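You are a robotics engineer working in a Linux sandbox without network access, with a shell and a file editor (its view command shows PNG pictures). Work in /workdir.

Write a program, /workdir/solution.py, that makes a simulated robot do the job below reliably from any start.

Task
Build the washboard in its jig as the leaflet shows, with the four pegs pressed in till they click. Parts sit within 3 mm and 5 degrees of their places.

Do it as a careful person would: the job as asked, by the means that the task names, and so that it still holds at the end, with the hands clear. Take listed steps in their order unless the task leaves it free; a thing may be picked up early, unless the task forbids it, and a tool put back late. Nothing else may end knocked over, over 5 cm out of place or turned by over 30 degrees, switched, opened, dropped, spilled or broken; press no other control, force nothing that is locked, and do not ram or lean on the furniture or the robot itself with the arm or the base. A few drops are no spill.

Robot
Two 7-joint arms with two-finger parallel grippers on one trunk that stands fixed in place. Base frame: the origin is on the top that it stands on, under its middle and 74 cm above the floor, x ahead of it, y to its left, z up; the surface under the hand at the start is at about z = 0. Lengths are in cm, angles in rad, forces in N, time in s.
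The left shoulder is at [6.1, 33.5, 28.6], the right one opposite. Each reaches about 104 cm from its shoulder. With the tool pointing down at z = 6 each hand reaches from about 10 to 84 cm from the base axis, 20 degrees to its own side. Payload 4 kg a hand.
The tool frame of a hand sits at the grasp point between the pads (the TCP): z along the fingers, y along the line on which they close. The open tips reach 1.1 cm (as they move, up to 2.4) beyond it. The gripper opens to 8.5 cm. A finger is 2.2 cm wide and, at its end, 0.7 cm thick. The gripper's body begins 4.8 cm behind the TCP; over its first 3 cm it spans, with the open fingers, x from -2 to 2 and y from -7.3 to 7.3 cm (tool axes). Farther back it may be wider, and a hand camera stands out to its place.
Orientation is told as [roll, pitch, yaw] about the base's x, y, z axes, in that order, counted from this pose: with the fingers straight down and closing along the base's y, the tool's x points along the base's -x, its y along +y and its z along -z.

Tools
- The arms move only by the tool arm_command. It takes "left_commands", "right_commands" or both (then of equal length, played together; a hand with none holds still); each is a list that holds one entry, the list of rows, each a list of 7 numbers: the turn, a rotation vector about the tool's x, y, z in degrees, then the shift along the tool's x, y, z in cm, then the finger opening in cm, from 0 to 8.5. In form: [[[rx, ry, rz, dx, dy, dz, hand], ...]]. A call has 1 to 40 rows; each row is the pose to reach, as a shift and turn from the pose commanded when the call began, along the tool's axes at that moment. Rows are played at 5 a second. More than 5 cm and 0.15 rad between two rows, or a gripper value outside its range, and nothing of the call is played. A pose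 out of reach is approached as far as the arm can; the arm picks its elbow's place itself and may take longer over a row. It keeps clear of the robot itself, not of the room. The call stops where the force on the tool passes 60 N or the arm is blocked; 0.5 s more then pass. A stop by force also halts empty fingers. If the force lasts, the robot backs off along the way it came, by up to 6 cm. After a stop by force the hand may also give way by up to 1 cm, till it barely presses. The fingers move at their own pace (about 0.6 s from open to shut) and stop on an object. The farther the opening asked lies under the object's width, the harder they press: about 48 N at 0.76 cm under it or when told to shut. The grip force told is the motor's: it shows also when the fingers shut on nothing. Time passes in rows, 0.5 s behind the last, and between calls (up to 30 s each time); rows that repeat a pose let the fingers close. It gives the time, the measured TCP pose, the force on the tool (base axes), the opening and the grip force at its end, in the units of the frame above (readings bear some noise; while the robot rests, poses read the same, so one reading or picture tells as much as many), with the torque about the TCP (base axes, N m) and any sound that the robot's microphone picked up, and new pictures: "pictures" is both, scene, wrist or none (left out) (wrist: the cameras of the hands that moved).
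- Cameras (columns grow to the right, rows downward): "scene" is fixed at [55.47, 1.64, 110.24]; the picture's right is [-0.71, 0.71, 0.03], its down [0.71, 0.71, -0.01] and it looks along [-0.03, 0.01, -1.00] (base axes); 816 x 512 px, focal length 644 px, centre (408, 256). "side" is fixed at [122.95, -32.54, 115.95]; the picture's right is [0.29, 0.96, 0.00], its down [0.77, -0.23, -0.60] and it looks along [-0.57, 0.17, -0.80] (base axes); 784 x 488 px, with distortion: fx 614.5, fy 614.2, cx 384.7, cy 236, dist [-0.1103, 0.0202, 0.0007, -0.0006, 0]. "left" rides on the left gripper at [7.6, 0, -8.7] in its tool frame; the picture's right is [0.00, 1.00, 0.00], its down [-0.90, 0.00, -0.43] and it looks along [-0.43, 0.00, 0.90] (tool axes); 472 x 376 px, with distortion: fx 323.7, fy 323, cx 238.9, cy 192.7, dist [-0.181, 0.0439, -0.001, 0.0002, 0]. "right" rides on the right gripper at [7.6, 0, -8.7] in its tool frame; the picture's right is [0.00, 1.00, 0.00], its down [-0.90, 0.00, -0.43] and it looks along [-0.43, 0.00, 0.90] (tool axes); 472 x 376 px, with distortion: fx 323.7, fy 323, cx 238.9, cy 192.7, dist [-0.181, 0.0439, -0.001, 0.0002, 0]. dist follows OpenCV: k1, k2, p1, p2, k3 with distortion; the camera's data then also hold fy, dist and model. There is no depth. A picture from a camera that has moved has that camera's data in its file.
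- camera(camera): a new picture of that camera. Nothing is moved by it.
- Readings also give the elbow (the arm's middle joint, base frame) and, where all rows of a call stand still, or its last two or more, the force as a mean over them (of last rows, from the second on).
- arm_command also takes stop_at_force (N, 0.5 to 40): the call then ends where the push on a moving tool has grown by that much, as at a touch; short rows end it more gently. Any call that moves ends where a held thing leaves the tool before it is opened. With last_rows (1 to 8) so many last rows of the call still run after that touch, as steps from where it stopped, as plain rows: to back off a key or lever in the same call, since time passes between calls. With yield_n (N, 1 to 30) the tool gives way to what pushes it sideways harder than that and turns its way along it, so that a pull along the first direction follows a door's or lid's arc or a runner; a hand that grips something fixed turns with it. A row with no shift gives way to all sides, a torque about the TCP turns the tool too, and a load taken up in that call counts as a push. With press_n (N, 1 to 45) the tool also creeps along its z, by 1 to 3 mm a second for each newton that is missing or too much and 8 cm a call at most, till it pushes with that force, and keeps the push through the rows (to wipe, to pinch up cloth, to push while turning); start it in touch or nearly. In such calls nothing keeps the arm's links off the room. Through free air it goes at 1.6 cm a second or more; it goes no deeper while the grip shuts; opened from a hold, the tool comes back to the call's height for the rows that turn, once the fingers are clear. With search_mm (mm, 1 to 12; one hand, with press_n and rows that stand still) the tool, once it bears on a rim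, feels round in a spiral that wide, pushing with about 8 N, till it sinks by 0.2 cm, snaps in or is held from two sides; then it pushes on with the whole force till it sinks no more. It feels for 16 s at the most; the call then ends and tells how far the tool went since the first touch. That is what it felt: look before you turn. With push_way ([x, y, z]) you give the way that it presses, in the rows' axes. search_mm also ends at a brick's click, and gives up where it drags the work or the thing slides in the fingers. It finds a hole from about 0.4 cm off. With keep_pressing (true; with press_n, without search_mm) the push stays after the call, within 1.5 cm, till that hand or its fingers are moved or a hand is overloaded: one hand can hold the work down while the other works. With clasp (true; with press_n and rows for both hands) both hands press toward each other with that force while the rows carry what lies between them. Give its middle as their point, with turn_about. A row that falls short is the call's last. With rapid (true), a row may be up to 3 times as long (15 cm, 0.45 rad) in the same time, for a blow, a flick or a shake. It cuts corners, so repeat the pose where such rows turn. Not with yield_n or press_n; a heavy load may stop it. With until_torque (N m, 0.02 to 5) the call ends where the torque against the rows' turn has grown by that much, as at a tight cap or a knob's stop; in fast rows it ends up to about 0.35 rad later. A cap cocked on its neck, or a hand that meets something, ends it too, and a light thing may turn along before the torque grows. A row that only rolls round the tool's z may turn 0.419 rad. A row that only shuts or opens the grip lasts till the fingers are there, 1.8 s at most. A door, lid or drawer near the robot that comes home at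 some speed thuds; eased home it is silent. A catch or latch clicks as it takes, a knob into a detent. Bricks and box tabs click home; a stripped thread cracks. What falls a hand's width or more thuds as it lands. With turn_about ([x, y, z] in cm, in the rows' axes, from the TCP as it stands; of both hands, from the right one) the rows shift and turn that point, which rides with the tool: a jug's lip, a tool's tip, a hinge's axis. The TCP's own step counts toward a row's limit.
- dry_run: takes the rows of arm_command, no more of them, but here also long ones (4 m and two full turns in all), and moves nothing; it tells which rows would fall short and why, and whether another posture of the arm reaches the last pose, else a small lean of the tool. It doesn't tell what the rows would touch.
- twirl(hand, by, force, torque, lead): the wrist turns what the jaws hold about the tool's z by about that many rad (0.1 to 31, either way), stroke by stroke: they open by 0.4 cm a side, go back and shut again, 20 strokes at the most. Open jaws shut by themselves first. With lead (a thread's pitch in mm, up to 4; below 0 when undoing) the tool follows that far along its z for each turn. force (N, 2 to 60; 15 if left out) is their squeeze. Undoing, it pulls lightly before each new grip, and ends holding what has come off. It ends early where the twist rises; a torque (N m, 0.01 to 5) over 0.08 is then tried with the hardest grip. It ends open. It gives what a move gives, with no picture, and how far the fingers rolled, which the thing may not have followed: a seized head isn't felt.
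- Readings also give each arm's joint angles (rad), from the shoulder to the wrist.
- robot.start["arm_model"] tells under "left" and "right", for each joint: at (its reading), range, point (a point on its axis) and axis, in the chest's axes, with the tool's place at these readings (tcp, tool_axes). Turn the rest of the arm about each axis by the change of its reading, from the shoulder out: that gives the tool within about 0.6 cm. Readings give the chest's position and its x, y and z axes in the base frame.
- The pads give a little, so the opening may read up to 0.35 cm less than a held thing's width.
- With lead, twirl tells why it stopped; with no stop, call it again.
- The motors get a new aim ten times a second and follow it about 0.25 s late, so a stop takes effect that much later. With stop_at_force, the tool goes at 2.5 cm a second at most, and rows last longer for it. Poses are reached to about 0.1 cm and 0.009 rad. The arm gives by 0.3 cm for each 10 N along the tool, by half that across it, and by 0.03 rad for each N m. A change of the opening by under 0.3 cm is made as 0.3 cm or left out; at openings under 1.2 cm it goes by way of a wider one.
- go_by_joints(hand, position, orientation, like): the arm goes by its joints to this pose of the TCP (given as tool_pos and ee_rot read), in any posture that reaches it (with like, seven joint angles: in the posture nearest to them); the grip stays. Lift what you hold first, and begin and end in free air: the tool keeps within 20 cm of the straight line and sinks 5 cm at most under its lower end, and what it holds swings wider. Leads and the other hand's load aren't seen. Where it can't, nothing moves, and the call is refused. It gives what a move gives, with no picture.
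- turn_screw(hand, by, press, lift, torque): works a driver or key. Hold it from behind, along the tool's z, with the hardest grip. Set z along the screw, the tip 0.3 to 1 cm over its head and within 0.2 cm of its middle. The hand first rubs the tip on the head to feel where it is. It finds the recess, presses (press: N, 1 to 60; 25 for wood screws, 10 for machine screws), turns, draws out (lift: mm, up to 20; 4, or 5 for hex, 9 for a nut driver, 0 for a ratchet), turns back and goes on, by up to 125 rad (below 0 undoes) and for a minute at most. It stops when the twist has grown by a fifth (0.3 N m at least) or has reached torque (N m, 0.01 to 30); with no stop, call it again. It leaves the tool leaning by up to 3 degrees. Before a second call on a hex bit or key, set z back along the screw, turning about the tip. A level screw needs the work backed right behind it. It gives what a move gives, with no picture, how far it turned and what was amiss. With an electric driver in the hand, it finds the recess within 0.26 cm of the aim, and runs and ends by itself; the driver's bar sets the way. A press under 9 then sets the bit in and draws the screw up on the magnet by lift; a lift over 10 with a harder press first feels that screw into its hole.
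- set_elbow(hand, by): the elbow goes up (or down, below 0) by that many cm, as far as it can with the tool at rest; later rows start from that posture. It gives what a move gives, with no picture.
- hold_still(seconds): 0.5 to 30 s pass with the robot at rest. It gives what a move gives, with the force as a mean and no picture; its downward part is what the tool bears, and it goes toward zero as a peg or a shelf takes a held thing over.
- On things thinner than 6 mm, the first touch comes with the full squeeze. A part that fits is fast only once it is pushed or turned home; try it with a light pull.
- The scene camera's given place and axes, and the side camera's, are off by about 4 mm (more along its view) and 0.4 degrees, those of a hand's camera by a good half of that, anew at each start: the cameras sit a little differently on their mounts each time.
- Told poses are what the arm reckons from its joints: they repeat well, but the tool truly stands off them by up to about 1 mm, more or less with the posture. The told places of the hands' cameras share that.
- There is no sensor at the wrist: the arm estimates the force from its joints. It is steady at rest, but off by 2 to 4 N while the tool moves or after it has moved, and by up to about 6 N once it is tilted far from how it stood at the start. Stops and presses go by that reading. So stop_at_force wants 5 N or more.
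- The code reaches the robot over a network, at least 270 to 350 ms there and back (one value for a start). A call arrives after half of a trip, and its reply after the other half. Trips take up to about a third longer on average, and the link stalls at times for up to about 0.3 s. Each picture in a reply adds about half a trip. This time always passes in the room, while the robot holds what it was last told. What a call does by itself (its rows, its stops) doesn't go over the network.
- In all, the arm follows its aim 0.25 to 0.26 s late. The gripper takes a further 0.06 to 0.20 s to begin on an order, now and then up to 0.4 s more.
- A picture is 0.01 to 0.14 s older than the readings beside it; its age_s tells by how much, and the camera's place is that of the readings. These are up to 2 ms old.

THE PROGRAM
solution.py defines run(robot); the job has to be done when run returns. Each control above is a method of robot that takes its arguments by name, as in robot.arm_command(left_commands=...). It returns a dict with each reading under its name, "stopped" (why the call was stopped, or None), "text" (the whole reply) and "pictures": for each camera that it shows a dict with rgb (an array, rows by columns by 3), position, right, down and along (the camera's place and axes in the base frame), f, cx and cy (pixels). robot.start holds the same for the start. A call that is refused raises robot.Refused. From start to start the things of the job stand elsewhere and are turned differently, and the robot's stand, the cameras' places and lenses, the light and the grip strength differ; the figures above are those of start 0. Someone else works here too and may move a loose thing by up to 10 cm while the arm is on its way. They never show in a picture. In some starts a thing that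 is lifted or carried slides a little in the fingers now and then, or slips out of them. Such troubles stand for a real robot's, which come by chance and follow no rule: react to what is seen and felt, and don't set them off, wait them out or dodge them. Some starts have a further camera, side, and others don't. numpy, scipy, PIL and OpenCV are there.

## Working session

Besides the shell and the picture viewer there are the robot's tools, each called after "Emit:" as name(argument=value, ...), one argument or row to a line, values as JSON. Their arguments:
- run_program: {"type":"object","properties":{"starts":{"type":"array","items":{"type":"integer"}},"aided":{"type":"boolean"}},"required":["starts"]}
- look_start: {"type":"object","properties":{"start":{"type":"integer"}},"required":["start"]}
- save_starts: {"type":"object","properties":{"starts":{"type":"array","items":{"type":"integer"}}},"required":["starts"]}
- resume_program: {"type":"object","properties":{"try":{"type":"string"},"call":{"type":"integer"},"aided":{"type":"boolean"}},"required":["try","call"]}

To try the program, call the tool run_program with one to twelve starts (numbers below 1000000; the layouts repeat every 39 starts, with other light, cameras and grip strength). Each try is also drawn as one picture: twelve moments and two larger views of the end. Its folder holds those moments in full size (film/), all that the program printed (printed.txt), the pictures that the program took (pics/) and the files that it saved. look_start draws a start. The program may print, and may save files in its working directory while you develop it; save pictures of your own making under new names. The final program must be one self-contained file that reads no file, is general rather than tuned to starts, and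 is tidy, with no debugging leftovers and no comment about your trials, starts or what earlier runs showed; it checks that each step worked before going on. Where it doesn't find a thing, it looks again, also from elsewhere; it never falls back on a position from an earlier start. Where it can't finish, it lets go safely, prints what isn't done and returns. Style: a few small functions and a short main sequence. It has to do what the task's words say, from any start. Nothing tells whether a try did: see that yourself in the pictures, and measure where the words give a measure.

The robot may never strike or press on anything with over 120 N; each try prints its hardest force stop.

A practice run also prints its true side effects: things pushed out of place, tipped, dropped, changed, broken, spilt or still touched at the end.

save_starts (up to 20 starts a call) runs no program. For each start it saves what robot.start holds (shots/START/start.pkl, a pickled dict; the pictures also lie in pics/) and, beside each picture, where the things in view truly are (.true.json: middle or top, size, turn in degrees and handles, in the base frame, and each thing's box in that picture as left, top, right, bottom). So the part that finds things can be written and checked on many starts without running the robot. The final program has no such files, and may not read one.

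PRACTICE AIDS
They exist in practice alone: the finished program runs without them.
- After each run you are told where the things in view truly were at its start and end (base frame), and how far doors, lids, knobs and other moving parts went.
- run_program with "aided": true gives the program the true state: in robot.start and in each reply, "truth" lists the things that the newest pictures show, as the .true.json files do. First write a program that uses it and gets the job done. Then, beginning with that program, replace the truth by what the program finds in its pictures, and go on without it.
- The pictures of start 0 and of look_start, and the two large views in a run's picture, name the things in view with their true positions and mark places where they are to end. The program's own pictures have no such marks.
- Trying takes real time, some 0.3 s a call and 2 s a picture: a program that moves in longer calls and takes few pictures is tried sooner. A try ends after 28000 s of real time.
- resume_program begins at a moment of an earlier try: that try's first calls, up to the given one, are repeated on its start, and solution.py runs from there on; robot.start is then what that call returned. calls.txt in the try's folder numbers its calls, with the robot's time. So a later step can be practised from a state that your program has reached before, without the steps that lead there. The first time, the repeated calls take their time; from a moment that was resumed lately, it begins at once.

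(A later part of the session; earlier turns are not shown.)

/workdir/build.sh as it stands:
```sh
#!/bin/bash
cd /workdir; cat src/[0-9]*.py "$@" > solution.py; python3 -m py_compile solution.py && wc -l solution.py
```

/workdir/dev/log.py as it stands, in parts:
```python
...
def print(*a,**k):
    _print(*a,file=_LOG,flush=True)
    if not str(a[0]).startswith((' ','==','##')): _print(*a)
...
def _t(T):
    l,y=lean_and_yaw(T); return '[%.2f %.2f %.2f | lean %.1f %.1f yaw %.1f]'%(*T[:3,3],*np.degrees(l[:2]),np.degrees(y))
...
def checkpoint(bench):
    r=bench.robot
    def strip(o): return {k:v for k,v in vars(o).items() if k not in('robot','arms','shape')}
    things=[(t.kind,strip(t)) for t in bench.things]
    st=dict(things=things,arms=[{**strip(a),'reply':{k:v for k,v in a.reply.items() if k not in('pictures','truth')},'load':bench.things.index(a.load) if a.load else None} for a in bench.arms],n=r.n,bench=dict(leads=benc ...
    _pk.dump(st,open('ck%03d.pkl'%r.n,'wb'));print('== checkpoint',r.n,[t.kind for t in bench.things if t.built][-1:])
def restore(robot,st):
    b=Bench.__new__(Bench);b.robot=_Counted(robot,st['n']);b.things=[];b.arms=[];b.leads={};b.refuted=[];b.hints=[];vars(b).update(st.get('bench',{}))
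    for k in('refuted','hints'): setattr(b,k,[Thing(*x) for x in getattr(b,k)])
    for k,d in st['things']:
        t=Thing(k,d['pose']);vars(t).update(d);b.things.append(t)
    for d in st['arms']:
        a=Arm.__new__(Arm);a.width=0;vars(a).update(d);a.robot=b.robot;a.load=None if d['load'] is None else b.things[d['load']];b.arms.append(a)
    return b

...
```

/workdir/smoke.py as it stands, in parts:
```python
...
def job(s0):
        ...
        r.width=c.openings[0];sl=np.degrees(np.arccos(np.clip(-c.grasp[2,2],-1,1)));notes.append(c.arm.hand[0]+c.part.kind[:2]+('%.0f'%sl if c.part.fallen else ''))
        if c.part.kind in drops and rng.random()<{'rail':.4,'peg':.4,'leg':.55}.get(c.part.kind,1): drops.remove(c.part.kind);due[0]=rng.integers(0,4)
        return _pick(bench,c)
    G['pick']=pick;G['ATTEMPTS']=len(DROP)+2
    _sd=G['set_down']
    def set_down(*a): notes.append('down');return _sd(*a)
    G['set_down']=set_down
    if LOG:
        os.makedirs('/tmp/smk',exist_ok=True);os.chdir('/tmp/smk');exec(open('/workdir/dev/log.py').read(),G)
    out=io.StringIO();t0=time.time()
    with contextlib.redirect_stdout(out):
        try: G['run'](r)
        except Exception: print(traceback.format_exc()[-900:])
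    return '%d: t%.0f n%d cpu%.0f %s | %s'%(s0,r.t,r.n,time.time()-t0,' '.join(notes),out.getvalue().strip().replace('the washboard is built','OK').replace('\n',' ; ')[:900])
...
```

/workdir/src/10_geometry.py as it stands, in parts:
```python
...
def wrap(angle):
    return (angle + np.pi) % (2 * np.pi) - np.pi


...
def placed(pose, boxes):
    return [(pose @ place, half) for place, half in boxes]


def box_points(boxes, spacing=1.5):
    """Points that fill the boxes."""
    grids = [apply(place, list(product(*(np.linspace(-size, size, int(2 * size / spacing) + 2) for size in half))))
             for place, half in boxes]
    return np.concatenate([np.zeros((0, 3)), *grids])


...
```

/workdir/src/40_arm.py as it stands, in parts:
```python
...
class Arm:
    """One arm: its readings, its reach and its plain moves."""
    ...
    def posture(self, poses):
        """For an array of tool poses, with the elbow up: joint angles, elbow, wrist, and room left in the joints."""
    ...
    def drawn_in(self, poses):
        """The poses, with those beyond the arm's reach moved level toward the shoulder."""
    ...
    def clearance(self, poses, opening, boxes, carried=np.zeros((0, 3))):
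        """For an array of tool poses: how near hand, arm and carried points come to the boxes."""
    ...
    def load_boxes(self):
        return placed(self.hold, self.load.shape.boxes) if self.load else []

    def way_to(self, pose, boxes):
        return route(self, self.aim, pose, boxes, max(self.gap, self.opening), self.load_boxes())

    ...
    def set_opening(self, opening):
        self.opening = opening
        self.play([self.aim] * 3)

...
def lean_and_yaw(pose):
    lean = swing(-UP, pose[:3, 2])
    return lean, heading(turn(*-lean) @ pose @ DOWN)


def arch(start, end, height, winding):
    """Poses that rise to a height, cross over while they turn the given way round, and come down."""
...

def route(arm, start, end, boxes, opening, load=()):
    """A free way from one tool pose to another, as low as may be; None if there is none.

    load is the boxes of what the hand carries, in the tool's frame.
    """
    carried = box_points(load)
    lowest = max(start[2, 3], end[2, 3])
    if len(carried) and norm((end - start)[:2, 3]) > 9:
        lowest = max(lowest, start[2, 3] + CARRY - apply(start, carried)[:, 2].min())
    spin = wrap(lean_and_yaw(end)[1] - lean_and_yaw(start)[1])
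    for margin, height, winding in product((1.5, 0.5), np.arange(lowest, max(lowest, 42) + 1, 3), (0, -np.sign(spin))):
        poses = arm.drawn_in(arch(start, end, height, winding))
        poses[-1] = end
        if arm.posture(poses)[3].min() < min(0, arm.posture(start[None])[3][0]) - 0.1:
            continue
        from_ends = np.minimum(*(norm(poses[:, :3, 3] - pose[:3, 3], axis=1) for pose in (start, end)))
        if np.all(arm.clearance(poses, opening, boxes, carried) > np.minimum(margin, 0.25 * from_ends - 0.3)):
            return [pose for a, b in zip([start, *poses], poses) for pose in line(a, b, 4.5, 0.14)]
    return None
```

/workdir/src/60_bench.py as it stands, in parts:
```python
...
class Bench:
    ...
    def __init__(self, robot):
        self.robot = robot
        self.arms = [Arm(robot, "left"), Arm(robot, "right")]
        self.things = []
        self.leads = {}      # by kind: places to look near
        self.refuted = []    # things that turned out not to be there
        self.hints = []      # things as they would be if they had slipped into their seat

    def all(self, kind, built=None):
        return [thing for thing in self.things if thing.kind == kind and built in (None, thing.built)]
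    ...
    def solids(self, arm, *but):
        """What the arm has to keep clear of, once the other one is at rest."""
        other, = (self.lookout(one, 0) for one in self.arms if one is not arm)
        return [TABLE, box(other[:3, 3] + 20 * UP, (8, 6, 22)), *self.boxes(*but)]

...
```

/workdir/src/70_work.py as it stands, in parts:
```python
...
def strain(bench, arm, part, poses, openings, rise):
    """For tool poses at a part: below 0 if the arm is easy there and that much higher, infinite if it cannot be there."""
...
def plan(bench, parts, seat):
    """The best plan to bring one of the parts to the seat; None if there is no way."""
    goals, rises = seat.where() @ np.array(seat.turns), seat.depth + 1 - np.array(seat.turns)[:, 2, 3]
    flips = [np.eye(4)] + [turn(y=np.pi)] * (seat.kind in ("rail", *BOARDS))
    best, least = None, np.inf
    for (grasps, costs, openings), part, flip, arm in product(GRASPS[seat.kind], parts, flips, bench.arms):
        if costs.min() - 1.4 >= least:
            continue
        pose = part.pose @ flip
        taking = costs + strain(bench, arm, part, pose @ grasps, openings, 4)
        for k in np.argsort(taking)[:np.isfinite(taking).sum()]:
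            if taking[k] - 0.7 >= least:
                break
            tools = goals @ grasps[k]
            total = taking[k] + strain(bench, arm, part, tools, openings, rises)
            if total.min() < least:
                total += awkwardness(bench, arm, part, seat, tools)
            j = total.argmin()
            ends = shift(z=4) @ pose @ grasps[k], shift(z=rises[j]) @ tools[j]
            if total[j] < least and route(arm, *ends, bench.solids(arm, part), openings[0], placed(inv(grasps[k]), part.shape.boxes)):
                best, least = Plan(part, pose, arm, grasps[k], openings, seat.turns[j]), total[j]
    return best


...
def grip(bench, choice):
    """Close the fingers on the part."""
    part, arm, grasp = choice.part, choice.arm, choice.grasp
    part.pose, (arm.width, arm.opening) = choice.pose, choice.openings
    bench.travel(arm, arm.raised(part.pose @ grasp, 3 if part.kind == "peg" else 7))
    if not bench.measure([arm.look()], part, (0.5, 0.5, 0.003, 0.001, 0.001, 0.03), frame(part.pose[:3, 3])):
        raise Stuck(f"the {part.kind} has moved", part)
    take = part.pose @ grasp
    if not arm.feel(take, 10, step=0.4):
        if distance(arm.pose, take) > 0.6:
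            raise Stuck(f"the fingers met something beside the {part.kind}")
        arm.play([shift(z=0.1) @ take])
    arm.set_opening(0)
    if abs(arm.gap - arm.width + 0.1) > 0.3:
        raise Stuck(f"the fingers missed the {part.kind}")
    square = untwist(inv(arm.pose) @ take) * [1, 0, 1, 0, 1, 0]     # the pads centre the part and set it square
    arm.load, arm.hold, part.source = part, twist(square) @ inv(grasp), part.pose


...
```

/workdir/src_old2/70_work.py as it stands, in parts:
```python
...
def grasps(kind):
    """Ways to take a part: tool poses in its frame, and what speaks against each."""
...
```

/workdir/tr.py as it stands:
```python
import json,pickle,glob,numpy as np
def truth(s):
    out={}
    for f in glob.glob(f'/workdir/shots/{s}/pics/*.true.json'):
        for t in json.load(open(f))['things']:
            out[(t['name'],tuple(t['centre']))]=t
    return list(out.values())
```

```bash
cd /workdir; export OMP_NUM_THREADS=1; python3 smoke.py log 7; grep -n "no free way" /tmp/smk/log.txt; L=$(grep -n "no free way" /tmp/smk/log.txt | head -1 | cut -d: -f1); sed -n "$((L-25)),$((L+6))p" /tmp/smk/log.txt | cut -c1-170
```

```text
7: t957 n531 cpu18 lle rra rra rra rra lhe lri rle rpe0 lpe75 rpe75 rpe90 down rpe75 lpe75 | the left arm has no free way ; the left arm has no free way ; not in place: 1 x peg
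429:the left arm has no free way
576:the left arm has no free way
    settled miss [ 0. -0. -0.  0. -0. -0.] feet [ 46.   -18.2   18.15  46.   -18.2   18.15]
  t667 r n9 [46.00 -18.20 21.00 | lean 0.0 0.0 yaw -60.0] err[-0.00 0.00 0.00|-0.0 0.0 0.0] F[0.1, 0.0, 0.0] T[-0.01, 0.01, 0.01] gap 1.90/0 q3=0.0 q7=0.0 {'stop_at_force
    fit#99 peg INHAND  views [145] sup 0.90 -> [46.00 -18.20 18.50 | -0.0 0.0 90.0] delta [-0.00 -0.00 0.00 | -0.0 0.0 -0.0]
    LOWER peg to 0.00 True heights [-0.1]
  t669 r n3 [46.00 -18.20 21.00 | lean 0.0 0.0 yaw -60.0] err[-0.00 0.00 0.00|-0.0 0.0 0.0] F[0.1, 0.0, 0.0] T[-0.01, 0.01, 0.01] gap 3.10/0 q3=0.0 q7=0.0  
  t671 r n4 [46.00 -18.20 27.00 | lean 0.0 0.0 yaw -60.0] err[-0.00 0.00 0.00|-0.0 0.0 0.0] F[0.1, 0.0, 0.0] T[-0.01, 0.01, 0.01] gap 3.10/0 q3=0.0 q7=0.0  
== checkpoint 381 ['peg']
#### press peg
  t672 r n4 [46.00 -18.20 24.90 | lean 0.0 0.0 yaw -60.0] err[-0.00 -0.00 0.00|0.0 0.0 0.0] F[0.1, 0.0, 0.0] T[-0.01, 0.01, 0.01] gap 1.90/0 q3=0.0 q7=0.0  
  t674 r n3 [46.00 -18.20 22.90 | lean 0.0 0.0 yaw -60.0] err[0.00 -0.00 0.00|0.0 0.0 -0.0] F[0.1, 0.0, 0.0] T[-0.01, 0.01, 0.01] gap 1.90/0 q3=0.0 q7=0.0  
    settled miss [-0.  0. -0. -0.  0. -0.] feet [ 46.  -18.2  20.5  46.  -18.2  20.5]
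  t678 r n18 [46.00 -18.20 21.46 | lean 0.0 0.0 yaw -60.0] err[0.00 -0.00 -0.70|0.0 0.0 0.0] F[0.1, 0.0, 0.0] T[-0.01, 0.01, 0.01] gap 1.90/0 q3=0.0 q7=0.0 {'stop_at_forc
  t681 r n10 [46.00 -18.20 21.46 | lean 0.0 0.0 yaw -60.0] err[0.00 0.00 0.00|0.0 0.0 0.0] F[0.1, 0.0, 0.0] T[-0.01, 0.01, 0.01] gap 1.90/0 q3=0.0 q7=0.0 {'press_n': 20} 
  t683 r n3 [46.00 -18.20 24.90 | lean 0.0 0.0 yaw -60.0] err[0.00 -0.00 0.00|0.0 0.0 -0.0] F[0.1, 0.0, 0.0] T[-0.01, 0.01, 0.01] gap 1.90/0 q3=0.0 q7=0.0  
== checkpoint 386 ['peg']
#### start_peg hole
  t685 r n9 [35.19 -17.39 24.90 | lean 0.0 0.0 yaw -113.3] err[0.00 0.00 0.00|-0.0 -0.0 -0.0] F[0.1, 0.0, 0.0] T[-0.01, 0.01, 0.01] gap 8.50/0 q3=0.0 q7=0.0  
  t687 r n5 [33.84 -17.29 17.61 | lean 0.0 0.0 yaw -120.0] err[0.00 0.00 0.00|-0.0 -0.0 -0.0] F[0.1, 0.0, 0.0] T[-0.01, 0.01, 0.01] gap 8.50/0 q3=0.0 q7=0.0  
  t690 r n5 [38.17 -19.79 17.61 | lean 0.0 0.0 yaw -120.0] err[-0.00 0.00 0.00|0.0 0.0 -0.0] F[0.1, 0.0, 0.0] T[-0.01, 0.01, 0.01] gap 8.50/0 q3=0.0 q7=0.0  
  t693 r n6 [42.50 -22.29 17.61 | lean 0.0 0.0 yaw -120.0] err[-0.00 0.00 0.00|0.0 0.0 -0.0] F[0.1, 0.0, 0.0] T[-0.01, 0.01, 0.01] gap 8.50/0 q3=0.0 q7=0.0  
    fit#100 peg AT [ 35.9 -23.7   1. ] axis [-1. -0.  0.] views [146, 147, 148] sup 0.90 -> [36.50 -23.70 1.00 | 69.3 -69.3 -69.3] delta [0.60 0.00 0.00 | 69.3 -69.3 -69.
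    PICK peg left slant 75 w3.1 [36.50 -23.70 1.00 | 69.3 -69.3 -69.3] [35.23 -23.70 2.69 | lean 0.0 -15.0 yaw -180.0]
  t697 r n17 [42.31 -27.51 40.00 | lean 0.0 0.0 yaw -177.2] err[-0.00 0.00 0.00|0.0 0.0 0.0] F[0.1, 0.0, 0.0] T[-0.01, 0.01, 0.01] gap 8.50/0 q3=0.0 q7=0.0  
  t700 r n8 [42.12 -32.74 40.00 | lean 0.0 0.0 yaw 125.7] err[0.00 0.00 0.00|0.0 0.0 0.0] F[0.1, 0.0, 0.0] T[-0.01, 0.01, 0.01] gap 8.50/0 q3=0.0 q7=0.0  
  t702 r n7 [42.00 -36.00 40.00 | lean 0.0 0.0 yaw 90.0] err[0.00 0.00 0.00|0.0 0.0 -0.0] F[0.1, 0.0, 0.0] T[-0.01, 0.01, 0.01] gap 8.50/0 q3=0.0 q7=0.0  
the left arm has no free way
== checkpoint 396 ['peg']
#### survey
  t704 l n4 [42.00 36.00 40.00 | lean 0.0 0.0 yaw -90.0] err[-0.00 0.00 0.00|0.0 0.0 -0.0] F[0.1, 0.1, -0.1] T[0.0, 0.0, -0.01] gap 3.10/0 q3=0.0 q7=0.0  
  t707 l n10 [55.50 31.50 40.00 | lean -0.0 -14.5 yaw -140.6] err[0.00 0.00 -0.00|-0.0 -0.0 0.0] F[0.1, 0.1, -0.1] T[0.0, 0.0, -0.01] gap 3.10/0 q3=0.0 q7=0.0  
  t710 l n10 [66.00 28.00 36.00 | lean -0.0 -25.8 yaw 180.0] err[0.00 0.00 -0.00|-0.0 0.0 0.0] F[0.1, 0.1, -0.1] T[0.0, 0.0, -0.01] gap 3.10/0 q3=0.0 q7=0.0  
  t714 l n11 [62.00 10.00 36.00 | lean -0.0 -17.2 yaw 180.0] err[0.00 -0.00 0.00|-0.0 0.0 0.0] F[0.1, 0.1, -0.1] T[0.0, 0.0, -0.01] gap 3.10/0 q3=0.0 q7=0.0  
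```

```bash
cd /workdir; python3 - <<'E'
import re
p='src/40_arm.py';s=open(p).read()
s=s.replace('''    spin = wrap(lean_and_yaw(end)[1] - lean_and_yaw(start)[1])
    for margin, height, winding in product((1.5, 0.5), np.arange(lowest, max(lowest, 42) + 1, 3), (0, -np.sign(spin))):
''','''    heights = [*np.arange(lowest, max(lowest, 42) + 1, 3), *np.arange(lowest - 5, 22, -5)]
    spin = wrap(lean_and_yaw(end)[1] - lean_and_yaw(start)[1])
    for margin, height, winding in product((1.5, 0.5), heights, (0, -np.sign(spin))):
''')
open(p,'w').write(s)
E
export OMP_NUM_THREADS=1; time python3 smoke.py 5 17 13 7
```

```text
5: t924 n509 cpu19 lle rra rra rra rra rhe rri rle rpe0 rpe105 down lpe90 rpe135 rpe0 rpe135 | the right arm has no free way ; the right arm has no free way ; not in place: 1 x peg
17: t945 n531 cpu18 lle rra rra rra rra lhe lri rle rpe0 rpe90 down rpe75 rpe105 down rpe75 rpe75 | OK
13: t1004 n550 cpu30 lle rra rra rra rra lhe lri rle rpe0 rpe60 down rpe75 lpe120 lpe120 down rpe45 | the left arm has no free way ; there is no peg that a hand can take to its place ; not in place: 1 x peg
7: t964 n531 cpu15 lle rra rra rra rra lhe lri rle rpe0 lpe75 rpe90 down rpe75 rpe75 | OKsrc:631: UserWarning: Gimbal lock detected. Setting third angle to zero since it is not possible to uniquely determine all angles.

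real	0m48.644s
user	1m22.174s
sys	0m0.471s
```

```bash
cd /workdir; export OMP_NUM_THREADS=1; for s in 5 13; do python3 smoke.py log $s;  L=$(grep -n "no free way" /tmp/smk/log.txt | head -1 | cut -d: -f1); sed -n "$((L-12)),$((L+3))p" /tmp/smk/log.txt | sed 's/err.*gap/gap/' | cut -c1-170; done; sed -n 625,635p <(cat src/[0-9]*.py)
```

```text
5: t924 n509 cpu21 lle rra rra rra rra rhe rri rle rpe0 rpe105 down lpe90 rpe135 rpe0 rpe135 | the right arm has no free way ; the right arm has no free way ; not in place: 1 x peg
  t760 l n3 [47.36 -10.66 24.90 | lean 0.0 0.0 yaw 60.0] gap 1.90/0 q3=0.0 q7=0.0  
== checkpoint 426 ['peg']
#### start_peg hole
  t764 l n14 [44.46 1.93 40.00 | lean 0.0 0.0 yaw 110.7] gap 8.50/0 q3=0.0 q7=0.0  
  t766 l n8 [44.59 13.48 40.00 | lean 0.0 0.0 yaw 168.6] gap 8.50/0 q3=0.0 q7=0.0  
  t769 l n8 [43.11 26.35 40.00 | lean 0.0 0.0 yaw -133.4] gap 8.50/0 q3=0.0 q7=0.0  
  t771 l n8 [42.00 36.00 40.00 | lean 0.0 0.0 yaw -90.0] gap 8.50/0 q3=0.0 q7=0.0  
  t779 r n28 [67.81 -13.89 11.79 | lean 0.0 0.0 yaw 120.0] gap 8.50/0 q3=0.0 q7=0.0  
  t781 r n6 [63.48 -16.39 11.79 | lean 0.0 0.0 yaw 120.0] gap 8.50/0 q3=0.0 q7=0.0  
  t784 r n6 [59.15 -18.89 11.79 | lean 0.0 0.0 yaw 120.0] gap 8.50/0 q3=0.0 q7=0.0  
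    fit#113 peg AT [ 62.6 -14.7   0.6] axis [ 0.  0. -1.] views [165, 166, 167] sup 0.90 -> [62.60 -14.70 1.20 | 23.5 178.5 0.0] delta [0.00 0.00 0.60 | 23.5 178.5 0.0]
    PICK peg right slant 135 w3.1 [62.60 -14.70 1.20 | 23.5 178.5 0.0] [62.12 -13.88 2.69 | lean -39.0 -22.5 yaw -60.0]
the right arm has no free way
  t787 r n9 [59.15 -18.89 32.00 | lean 0.0 0.0 yaw 120.0] gap 3.10/0 q3=0.0 q7=0.0  
  t791 r n16 [42.00 -36.00 40.00 | lean 0.0 0.0 yaw 90.0] gap 3.10/0 q3=0.0 q7=0.0  
== checkpoint 439 ['peg']
13: t1004 n550 cpu37 lle rra rra rra rra lhe lri rle rpe0 rpe60 down rpe75 lpe120 lpe120 down rpe45 | the left arm has no free way ; there is no peg that a hand can take to its place ; not in place: 1 x peg
    settled miss [-0. -0. -0. -0. -0. -0.] feet [ 46.  -11.   20.5  46.  -11.   20.5]
  t766 r n18 [46.00 -11.00 21.46 | lean 0.0 0.0 yaw 120.0] gap 1.90/0 q3=0.0 q7=0.0 {'stop_at_force': 6} 
  t769 r n10 [46.00 -11.00 21.46 | lean 0.0 0.0 yaw 120.0] gap 1.90/0 q3=0.0 q7=0.0 {'press_n': 20} 
  t770 r n3 [46.00 -11.00 24.90 | lean 0.0 0.0 yaw 120.0] gap 1.90/0 q3=0.0 q7=0.0  
== checkpoint 434 ['peg']
#### start_peg hole
  t775 r n16 [58.78 -23.27 11.78 | lean 0.0 0.0 yaw 120.0] gap 8.50/0 q3=0.0 q7=0.0  
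  t777 r n6 [54.45 -25.77 11.78 | lean 0.0 0.0 yaw 120.0] gap 8.50/0 q3=0.0 q7=0.0  
  t780 r n6 [50.12 -28.27 11.78 | lean 0.0 0.0 yaw 120.0] gap 8.50/0 q3=0.0 q7=0.0  
    fit#113 peg AT [ 53.5 -24.1   0.6] axis [ 0.  0. -1.] views [165, 166, 167] sup 0.90 -> [53.50 -24.10 1.20 | 108.3 143.8 0.0] delta [0.00 0.00 0.60 | 108.3 143.8 0.0]
    PICK peg left slant 120 w3.1 [53.50 -24.10 1.20 | 108.3 143.8 0.0] [53.80 -22.89 2.28 | lean -58.2 14.5 yaw 76.0]
  t785 r n19 [42.00 -36.00 40.00 | lean 0.0 0.0 yaw 90.0] gap 8.50/0 q3=0.0 q7=0.0  
the left arm has no free way
== checkpoint 441 ['peg']
#### survey
  t787 l n4 [42.00 36.00 40.00 | lean 0.0 0.0 yaw -90.0] gap 3.10/0 q3=0.0 q7=0.0  

    def play(self, poses, **options):
        """Run through the poses; True if nothing stopped the arm."""
        for first in range(0, len(poses), 24):
            changes = [untwist(inv(self.aim) @ pose) for pose in poses[first:first + 24]]
            rows = [[*np.degrees(six[3:]).tolist(), *six[:3].tolist(), min(float(self.opening), OPEN)] for six in changes]
            self.reply = self.robot.arm_command(**{f"{self.hand}_commands": [rows]}, **options)
            done = not self.reply["stopped"] and "out of reach" not in self.reply["text"]
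            self.aim = poses[first:first + 24][-1] if done and "press_n" not in options else self.pose
            if self.load:
                self.load.pose = self.pose @ self.hold<string>:49: UserWarning: Gimbal lock detected. Setting third angle to zero since it is not possible to uniquely determine all angles.
```

```bash
cd /workdir; export OMP_NUM_THREADS=1; cat > dev/routedbg.py <<'E'

_trav=Arm.travel
def _trv(arm,end,boxes):
    if arm.way_to(end,boxes) is None:
        start=arm.aim;print('  NOWAY',_t(start),_t(end),'room',arm.posture(np.array([start,end]))[3],'q',arm.posture(np.array([start,end]))[0])
        for h in (max(start[2,3],end[2,3]),20,30,40):
            for w in (0,-1,1):
                P=arm.drawn_in(arch(start,end,h,w));P[-1]=end;r=arm.posture(P)[3];c=arm.clearance(P,max(arm.gap,arm.opening),boxes,box_points(arm.load_boxes()))
                print('     h%.0f w%d n%d room %.2f@%d q%s clear %.2f@%d'%(h,w,len(P),r.min(),r.argmin(),arm.posture(P)[0][r.argmin()][3:],c.min(),c.argmin()))
    return _trav(arm,end,boxes)
Arm.travel=_trv
E
sed -i "s#exec(open('/workdir/dev/log.py').read(),G)#exec(open('/workdir/dev/log.py').read()+open('/workdir/dev/routedbg.py').read(),G)#" smoke.py
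for s in 5 13; do python3 smoke.py log $s 2>/dev/null; grep -A12 -m1 NOWAY /tmp/smk/log.txt | cut -c1-200; done
```

```text
5: t924 n509 cpu25 lle rra rra rra rra rhe rri rle rpe0 rpe105 down lpe90 rpe135 rpe0 rpe135 | the right arm has no free way ; the right arm has no free way ; not in place: 1 x peg
  NOWAY [59.15 -18.89 11.79 | lean 0.0 0.0 yaw 120.0] [62.12 -13.88 5.69 | lean -39.0 -22.5 yaw -60.0] room [0.66 0.81] q [[ 0.27  0.74 -0.    1.39  0.    1.01 -1.32]
 [ 0.71  1.06 -0.    1.28  0.86  1.16  0.88]]
     h12 w0 n35 room -0.29@14 q[1.39 0.42 1.   3.09] clear -1.99@21
     h12 w-1 n83 room -0.32@62 q[1.33 0.69 1.12 3.12] clear -2.04@68
     h12 w1 n35 room 0.63@7 q[ 1.4   0.21  0.98 -0.84] clear -0.42@11
     h20 w0 n41 room -0.30@17 q[ 1.29  0.38  1.19 -3.1 ] clear -0.13@37
     h20 w-1 n89 room -0.33@17 q[ 1.29  0.15  1.18 -3.13] clear -0.13@85
     h20 w1 n41 room 0.62@34 q[1.21 0.79 1.35 1.1 ] clear -0.13@37
     h30 w0 n49 room -0.32@22 q[ 1.08  0.38  1.44 -3.12] clear -0.13@45
     h30 w-1 n97 room -0.33@71 q[ 1.07  0.63  1.48 -3.13] clear -0.13@93
     h30 w1 n49 room 0.44@38 q[1.06 0.77 1.53 1.27] clear -0.13@45
     h40 w0 n57 room -0.34@27 q[0.91 0.41 1.68 3.14] clear -0.13@53
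     h40 w-1 n105 room -0.30@26 q[0.96 0.15 1.69 3.1 ] clear -0.13@101
13: t1004 n550 cpu39 lle rra rra rra rra lhe lri rle rpe0 rpe60 down rpe75 lpe120 lpe120 down rpe45 | the left arm has no free way ; there is no peg that a hand can take to its place ; not in place: 1 x peg
  NOWAY [42.00 36.00 40.00 | lean 0.0 0.0 yaw -90.0] [53.80 -22.89 5.28 | lean -58.2 14.5 yaw 76.0] room [0.38 0.56] q [[-0.07  0.1   0.    1.45 -0.    1.59 -1.5 ]
 [ 0.51  1.22  0.    1.13 -1.34  1.03  2.21]]
     h40 w0 n46 room -0.30@14 q[ 1.25 -0.47  1.56 -3.1 ] clear 0.46@41
     h40 w-1 n50 room 0.35@6 q[ 1.37 -0.18  1.62 -1.05] clear 0.46@45
     h40 w1 n94 room -0.34@13 q[ 1.37 -0.17  1.62 -3.14] clear 0.46@89
     h20 w0 n46 room -0.33@26 q[ 1.6  -0.72  1.05  3.13] clear -0.43@22
     h20 w-1 n50 room 0.45@0 q[ 1.52 -0.    1.52 -1.5 ] clear -0.89@24
     h20 w1 n94 room -0.34@22 q[ 1.85 -0.22  1.01 -3.14] clear -0.86@52
     h30 w0 n46 room -0.33@20 q[ 1.47 -0.57  1.28  3.13] clear 0.46@41
     h30 w-1 n50 room 0.45@0 q[ 1.51 -0.    1.52 -1.5 ] clear 0.46@45
     h30 w1 n94 room -0.33@71 q[ 1.22 -0.95  1.2   3.13] clear 0.46@89
     h40 w0 n46 room -0.30@14 q[ 1.25 -0.47  1.56 -3.1 ] clear 0.46@41
     h40 w-1 n50 room 0.35@6 q[ 1.37 -0.18  1.62 -1.05] clear 0.46@45
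```

```bash
cd /workdir; python3 - <<'E'
def sub(p,a,b):
    s=open(p).read();assert s.count(a)==1,(p,a,s.count(a));open(p,'w').write(s.replace(a,b))
sub('src/40_arm.py','def route(arm, start, end, boxes, opening, load=()):','def route(arm, start, end, boxes, opening, load=(), margins=(1.5, 0.5, 0.2)):')
sub('src/40_arm.py','product((1.5, 0.5), heights,','product(margins, heights,')
sub('src/60_bench.py','''        self.hints = []      # things as they would be if they had slipped into their seat
''','''        self.hints = []      # things as they would be if they had slipped into their seat
        self.tried = []      # tool poses at which a part was to be taken: if it is still there, others are better
''')
sub('src/70_work.py','''        taking = costs + strain(bench, arm, part, pose @ grasps, openings, 4)
''','''        taking = costs + strain(bench, arm, part, pose @ grasps, openings, 4)
        taking += sum(np.abs((pose @ grasps - tool) * [1, 1, 1, 0.2]).max((1, 2)) < 0.2 for tool in bench.tried)
''')
sub('src/70_work.py','''            if total[j] < least and route(arm, *ends, bench.solids(arm, part), openings[0], placed(inv(grasps[k]), part.shape.boxes)):
''','''            load = placed(inv(grasps[k]), part.shape.boxes)
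            if total[j] < least and route(arm, *ends, bench.solids(arm, part), openings[1], load, [0.5]):
''')
sub('src/70_work.py','''    part.pose, (arm.width, arm.opening) = choice.pose, choice.openings
    bench.travel''','''    part.pose, arm.width = choice.pose, choice.openings[0]
    bench.tried.append(part.pose @ grasp)
    arm.set_opening(choice.openings[1])
    bench.travel''')
sub('dev/log.py',"bench=dict(leads=bench.leads,","bench=dict(tried=bench.tried,leads=bench.leads,")
sub('dev/log.py',"b.hints=[];vars(b)","b.hints=[];b.tried=[];vars(b)")
E
export OMP_NUM_THREADS=1; time python3 smoke.py 2>/dev/null | cut -c1-260
```

```text
0: t857 n484 cpu12 lle rra rra rra rra rhe rri rle rpe0 rpe75 rpe0 rpe75 | OK
1: t882 n498 cpu12 lle rra rra rra rra lhe lri rle rpe0 rpe75 rpe0 rpe0 | OK
2: t999 n553 cpu43 lle rra rra rra rra lhe lri rle rpe0 lpe105 rpe0 rpe90 down lpe75 | the left arm has no free way ; there is no peg that a hand can take to its place ; not in place: 1 x peg
3: t1040 n578 cpu57 rle rra rra rra rra lhe lri lle lpe0 lpe90 down lpe75 rpe90 down lpe75 rpe90 down rpe75 | OK
4: t959 n536 cpu41 lle rra rra rra rra lhe lri rle rpe0 rpe90 down rpe75 rpe0 | there is no peg that a hand can take to its place ; there is no peg that a hand can take to its place ; not in place: 1 x peg
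5: t1000 n548 cpu20 lle rra rra rra rra rhe rri rle rpe0 rpe105 down lpe90 rpe135 down lpe75 rpe0 | OK
6: t855 n483 cpu11 lle rra rra rra rra lhe lri rle rpe0 rpe0 rpe0 rpe0 | OK
7: t984 n544 cpu18 lle rra rra rra rra lhe lri rle rpe0 lpe75 rpe90 down rpe75 rpe75 | OK
8: t941 n522 cpu17 lle rra rra rra rra rhe rri rle rpe0 rpe75 lpe90 rpe90 down lpe90 | OK
9: t948 n535 cpu22 lle rra rra rra rra rhe rri rle rpe0 rpe90 down rpe75 rpe75 down rpe75 rpe0 | OK
10: t937 n522 cpu40 rle rra rra rra rra lhe lri lle lpe0 rpe90 down rpe75 rpe75 rpe0 | OK
11: t1051 n570 cpu25 lle rra rra rra rra lhe lri rle rpe0 rpe60 down lpe45 rpe75 rpe90 down lpe75 | OK
12: t864 n489 cpu11 lle rra rra rra rra lhe lri rle rpe0 rpe0 rpe0 rpe0 | OK
13: t1015 n558 cpu33 lle rra rra rra rra lhe lri rle rpe0 rpe60 down rpe75 lpe120 down rpe45 | there is no peg that a hand can take to its place ; there is no peg that a hand can take to its place ; not in place: 1 x peg
14: t937 n531 cpu19 lle rra rra rra rra rhe rri rle rpe0 rpe105 down rpe75 rpe135 down rpe75 rpe0 | OK
15: t1001 n561 cpu42 lle rra rra rra rra lhe lri rle rpe0 rpe105 down rpe75 rpe90 down rpe75 | there is no peg that a hand can take to its place ; there is no peg that a hand can take to its place ; not in place: 1 x peg
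16: t942 n527 cpu17 lle rra rra rra rra lhe lri lle rpe0 lpe75 rpe90 down rpe75 rpe0 | OK
17: t974 n548 cpu21 lle rra rra rra rra lhe lri rle rpe0 rpe90 down rpe75 rpe105 down rpe75 rpe75 | OK
18: t992 n553 cpu32 lle rra rra rra rra lhe lri rle rpe0 rpe120 down rpe45 rpe105 down rpe75 | there is no peg that a hand can take to its place ; there is no peg that a hand can take to its place ; not in place: 1 x peg
19: t1022 n562 cpu19 lle rra rra rra rra lhe lri lle rpe0 rpe75 down lpe75 rpe105 down lpe75 rpe0 | OK
20: t954 n531 cpu17 lle rra rra rra rra lhe lri lle rpe0 rpe75 rpe75 rpe90 down rpe75 | OK
21: t1024 n562 cpu24 lle rra rra rra rra lhe lri rle rpe0 rpe75 rpe90 down lpe75 rpe75 down lpe75 | OK
22: t1019 n561 cpu25 lle rra rra rra rra lhe lri rle rpe0 rpe90 down lpe75 rpe90 down lpe75 rpe0 | OK
23: t1012 n557 cpu49 rle rra rra rra rra lhe lri lle lpe0 rpe45 rpe90 down lpe75 rpe90 down rpe75 | OK
24: t998 n557 cpu25 lle rra rra rra rra lhe lri rle rpe0 rpe90 down rpe75 rpe90 down rpe75 rpe75 | OK
25: t912 n505 cpu14 lle rra rra rra rra rhe rri rle rpe0 rpe75 lpe90 rpe45 | OK
26: t1028 n576 cpu39 lle rra rra rra rra lhe lri rle rpe0 rpe60 down rpe75 rpe90 down rpe75 rpe90 down rpe75 | OK
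27: t926 n525 cpu20 lle rra rra rra rra lhe lri lle rpe0 rpe75 rpe75 rpe90 down rpe75 | OK
28: t1059 n576 cpu26 lle rra rra rra rra lhe lri rle rpe0 rpe90 down lpe75 rpe105 down lpe75 rpe75 | OK
29: t945 n535 cpu20 lle rra rra rra rra rhe rri rle rpe0 rpe105 down rpe75 rpe75 down rpe75 rpe0 | OK
30: t1126 n613 cpu57 rle rra rra rra rra lhe lri lle lpe0 rpe90 down lpe75 rpe90 down lpe75 rpe135 down rpe75 | the peg is not where it was ; OK
31: t914 n516 cpu10 rle rra rra rra rra rhe rri rle rpe0 rpe75 rpe0 rpe0 | OK
32: t930 n520 cpu48 rle rra rra rra rra lhe lri lle lpe0 lpe105 down lpe75 rpe0 rpe0 | OK
33: t949 n528 cpu16 lle rra rra rra rra lhe lri rle rpe0 rpe90 down lpe75 rpe0 rpe0 | OK
34: t958 n527 cpu15 lle rra rra rra rra rhe rri rle rpe0 rpe90 down lpe90 lpe90 rpe0 | OK
35: t918 n514 cpu14 lle rra rra rra rra rhe rri rle rpe0 rpe75 rpe90 down lpe90 rpe0 | OK
36: t961 n545 cpu30 lle rra rra rra rra lhe lri lle rpe0 rpe90 down rpe75 rpe105 down rpe75 rpe75 | OK
37: t983 n554 cpu22 lle rra rra rra rra lhe lri lle rpe0 rpe0 rpe90 rpe0 rpe90 down rpe75 | the right arm has no free way ; OK
38: t937 n527 cpu15 lle rra rra rra rra lhe lri rle rpe0 rpe90 down rpe75 rpe0 rpe0 | OK
real	8m27.933s
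user	16m23.137s
sys	0m2.197s
```

```bash
cd /workdir; ./build.sh dev/log.py
```

```text
1796 solution.py
```

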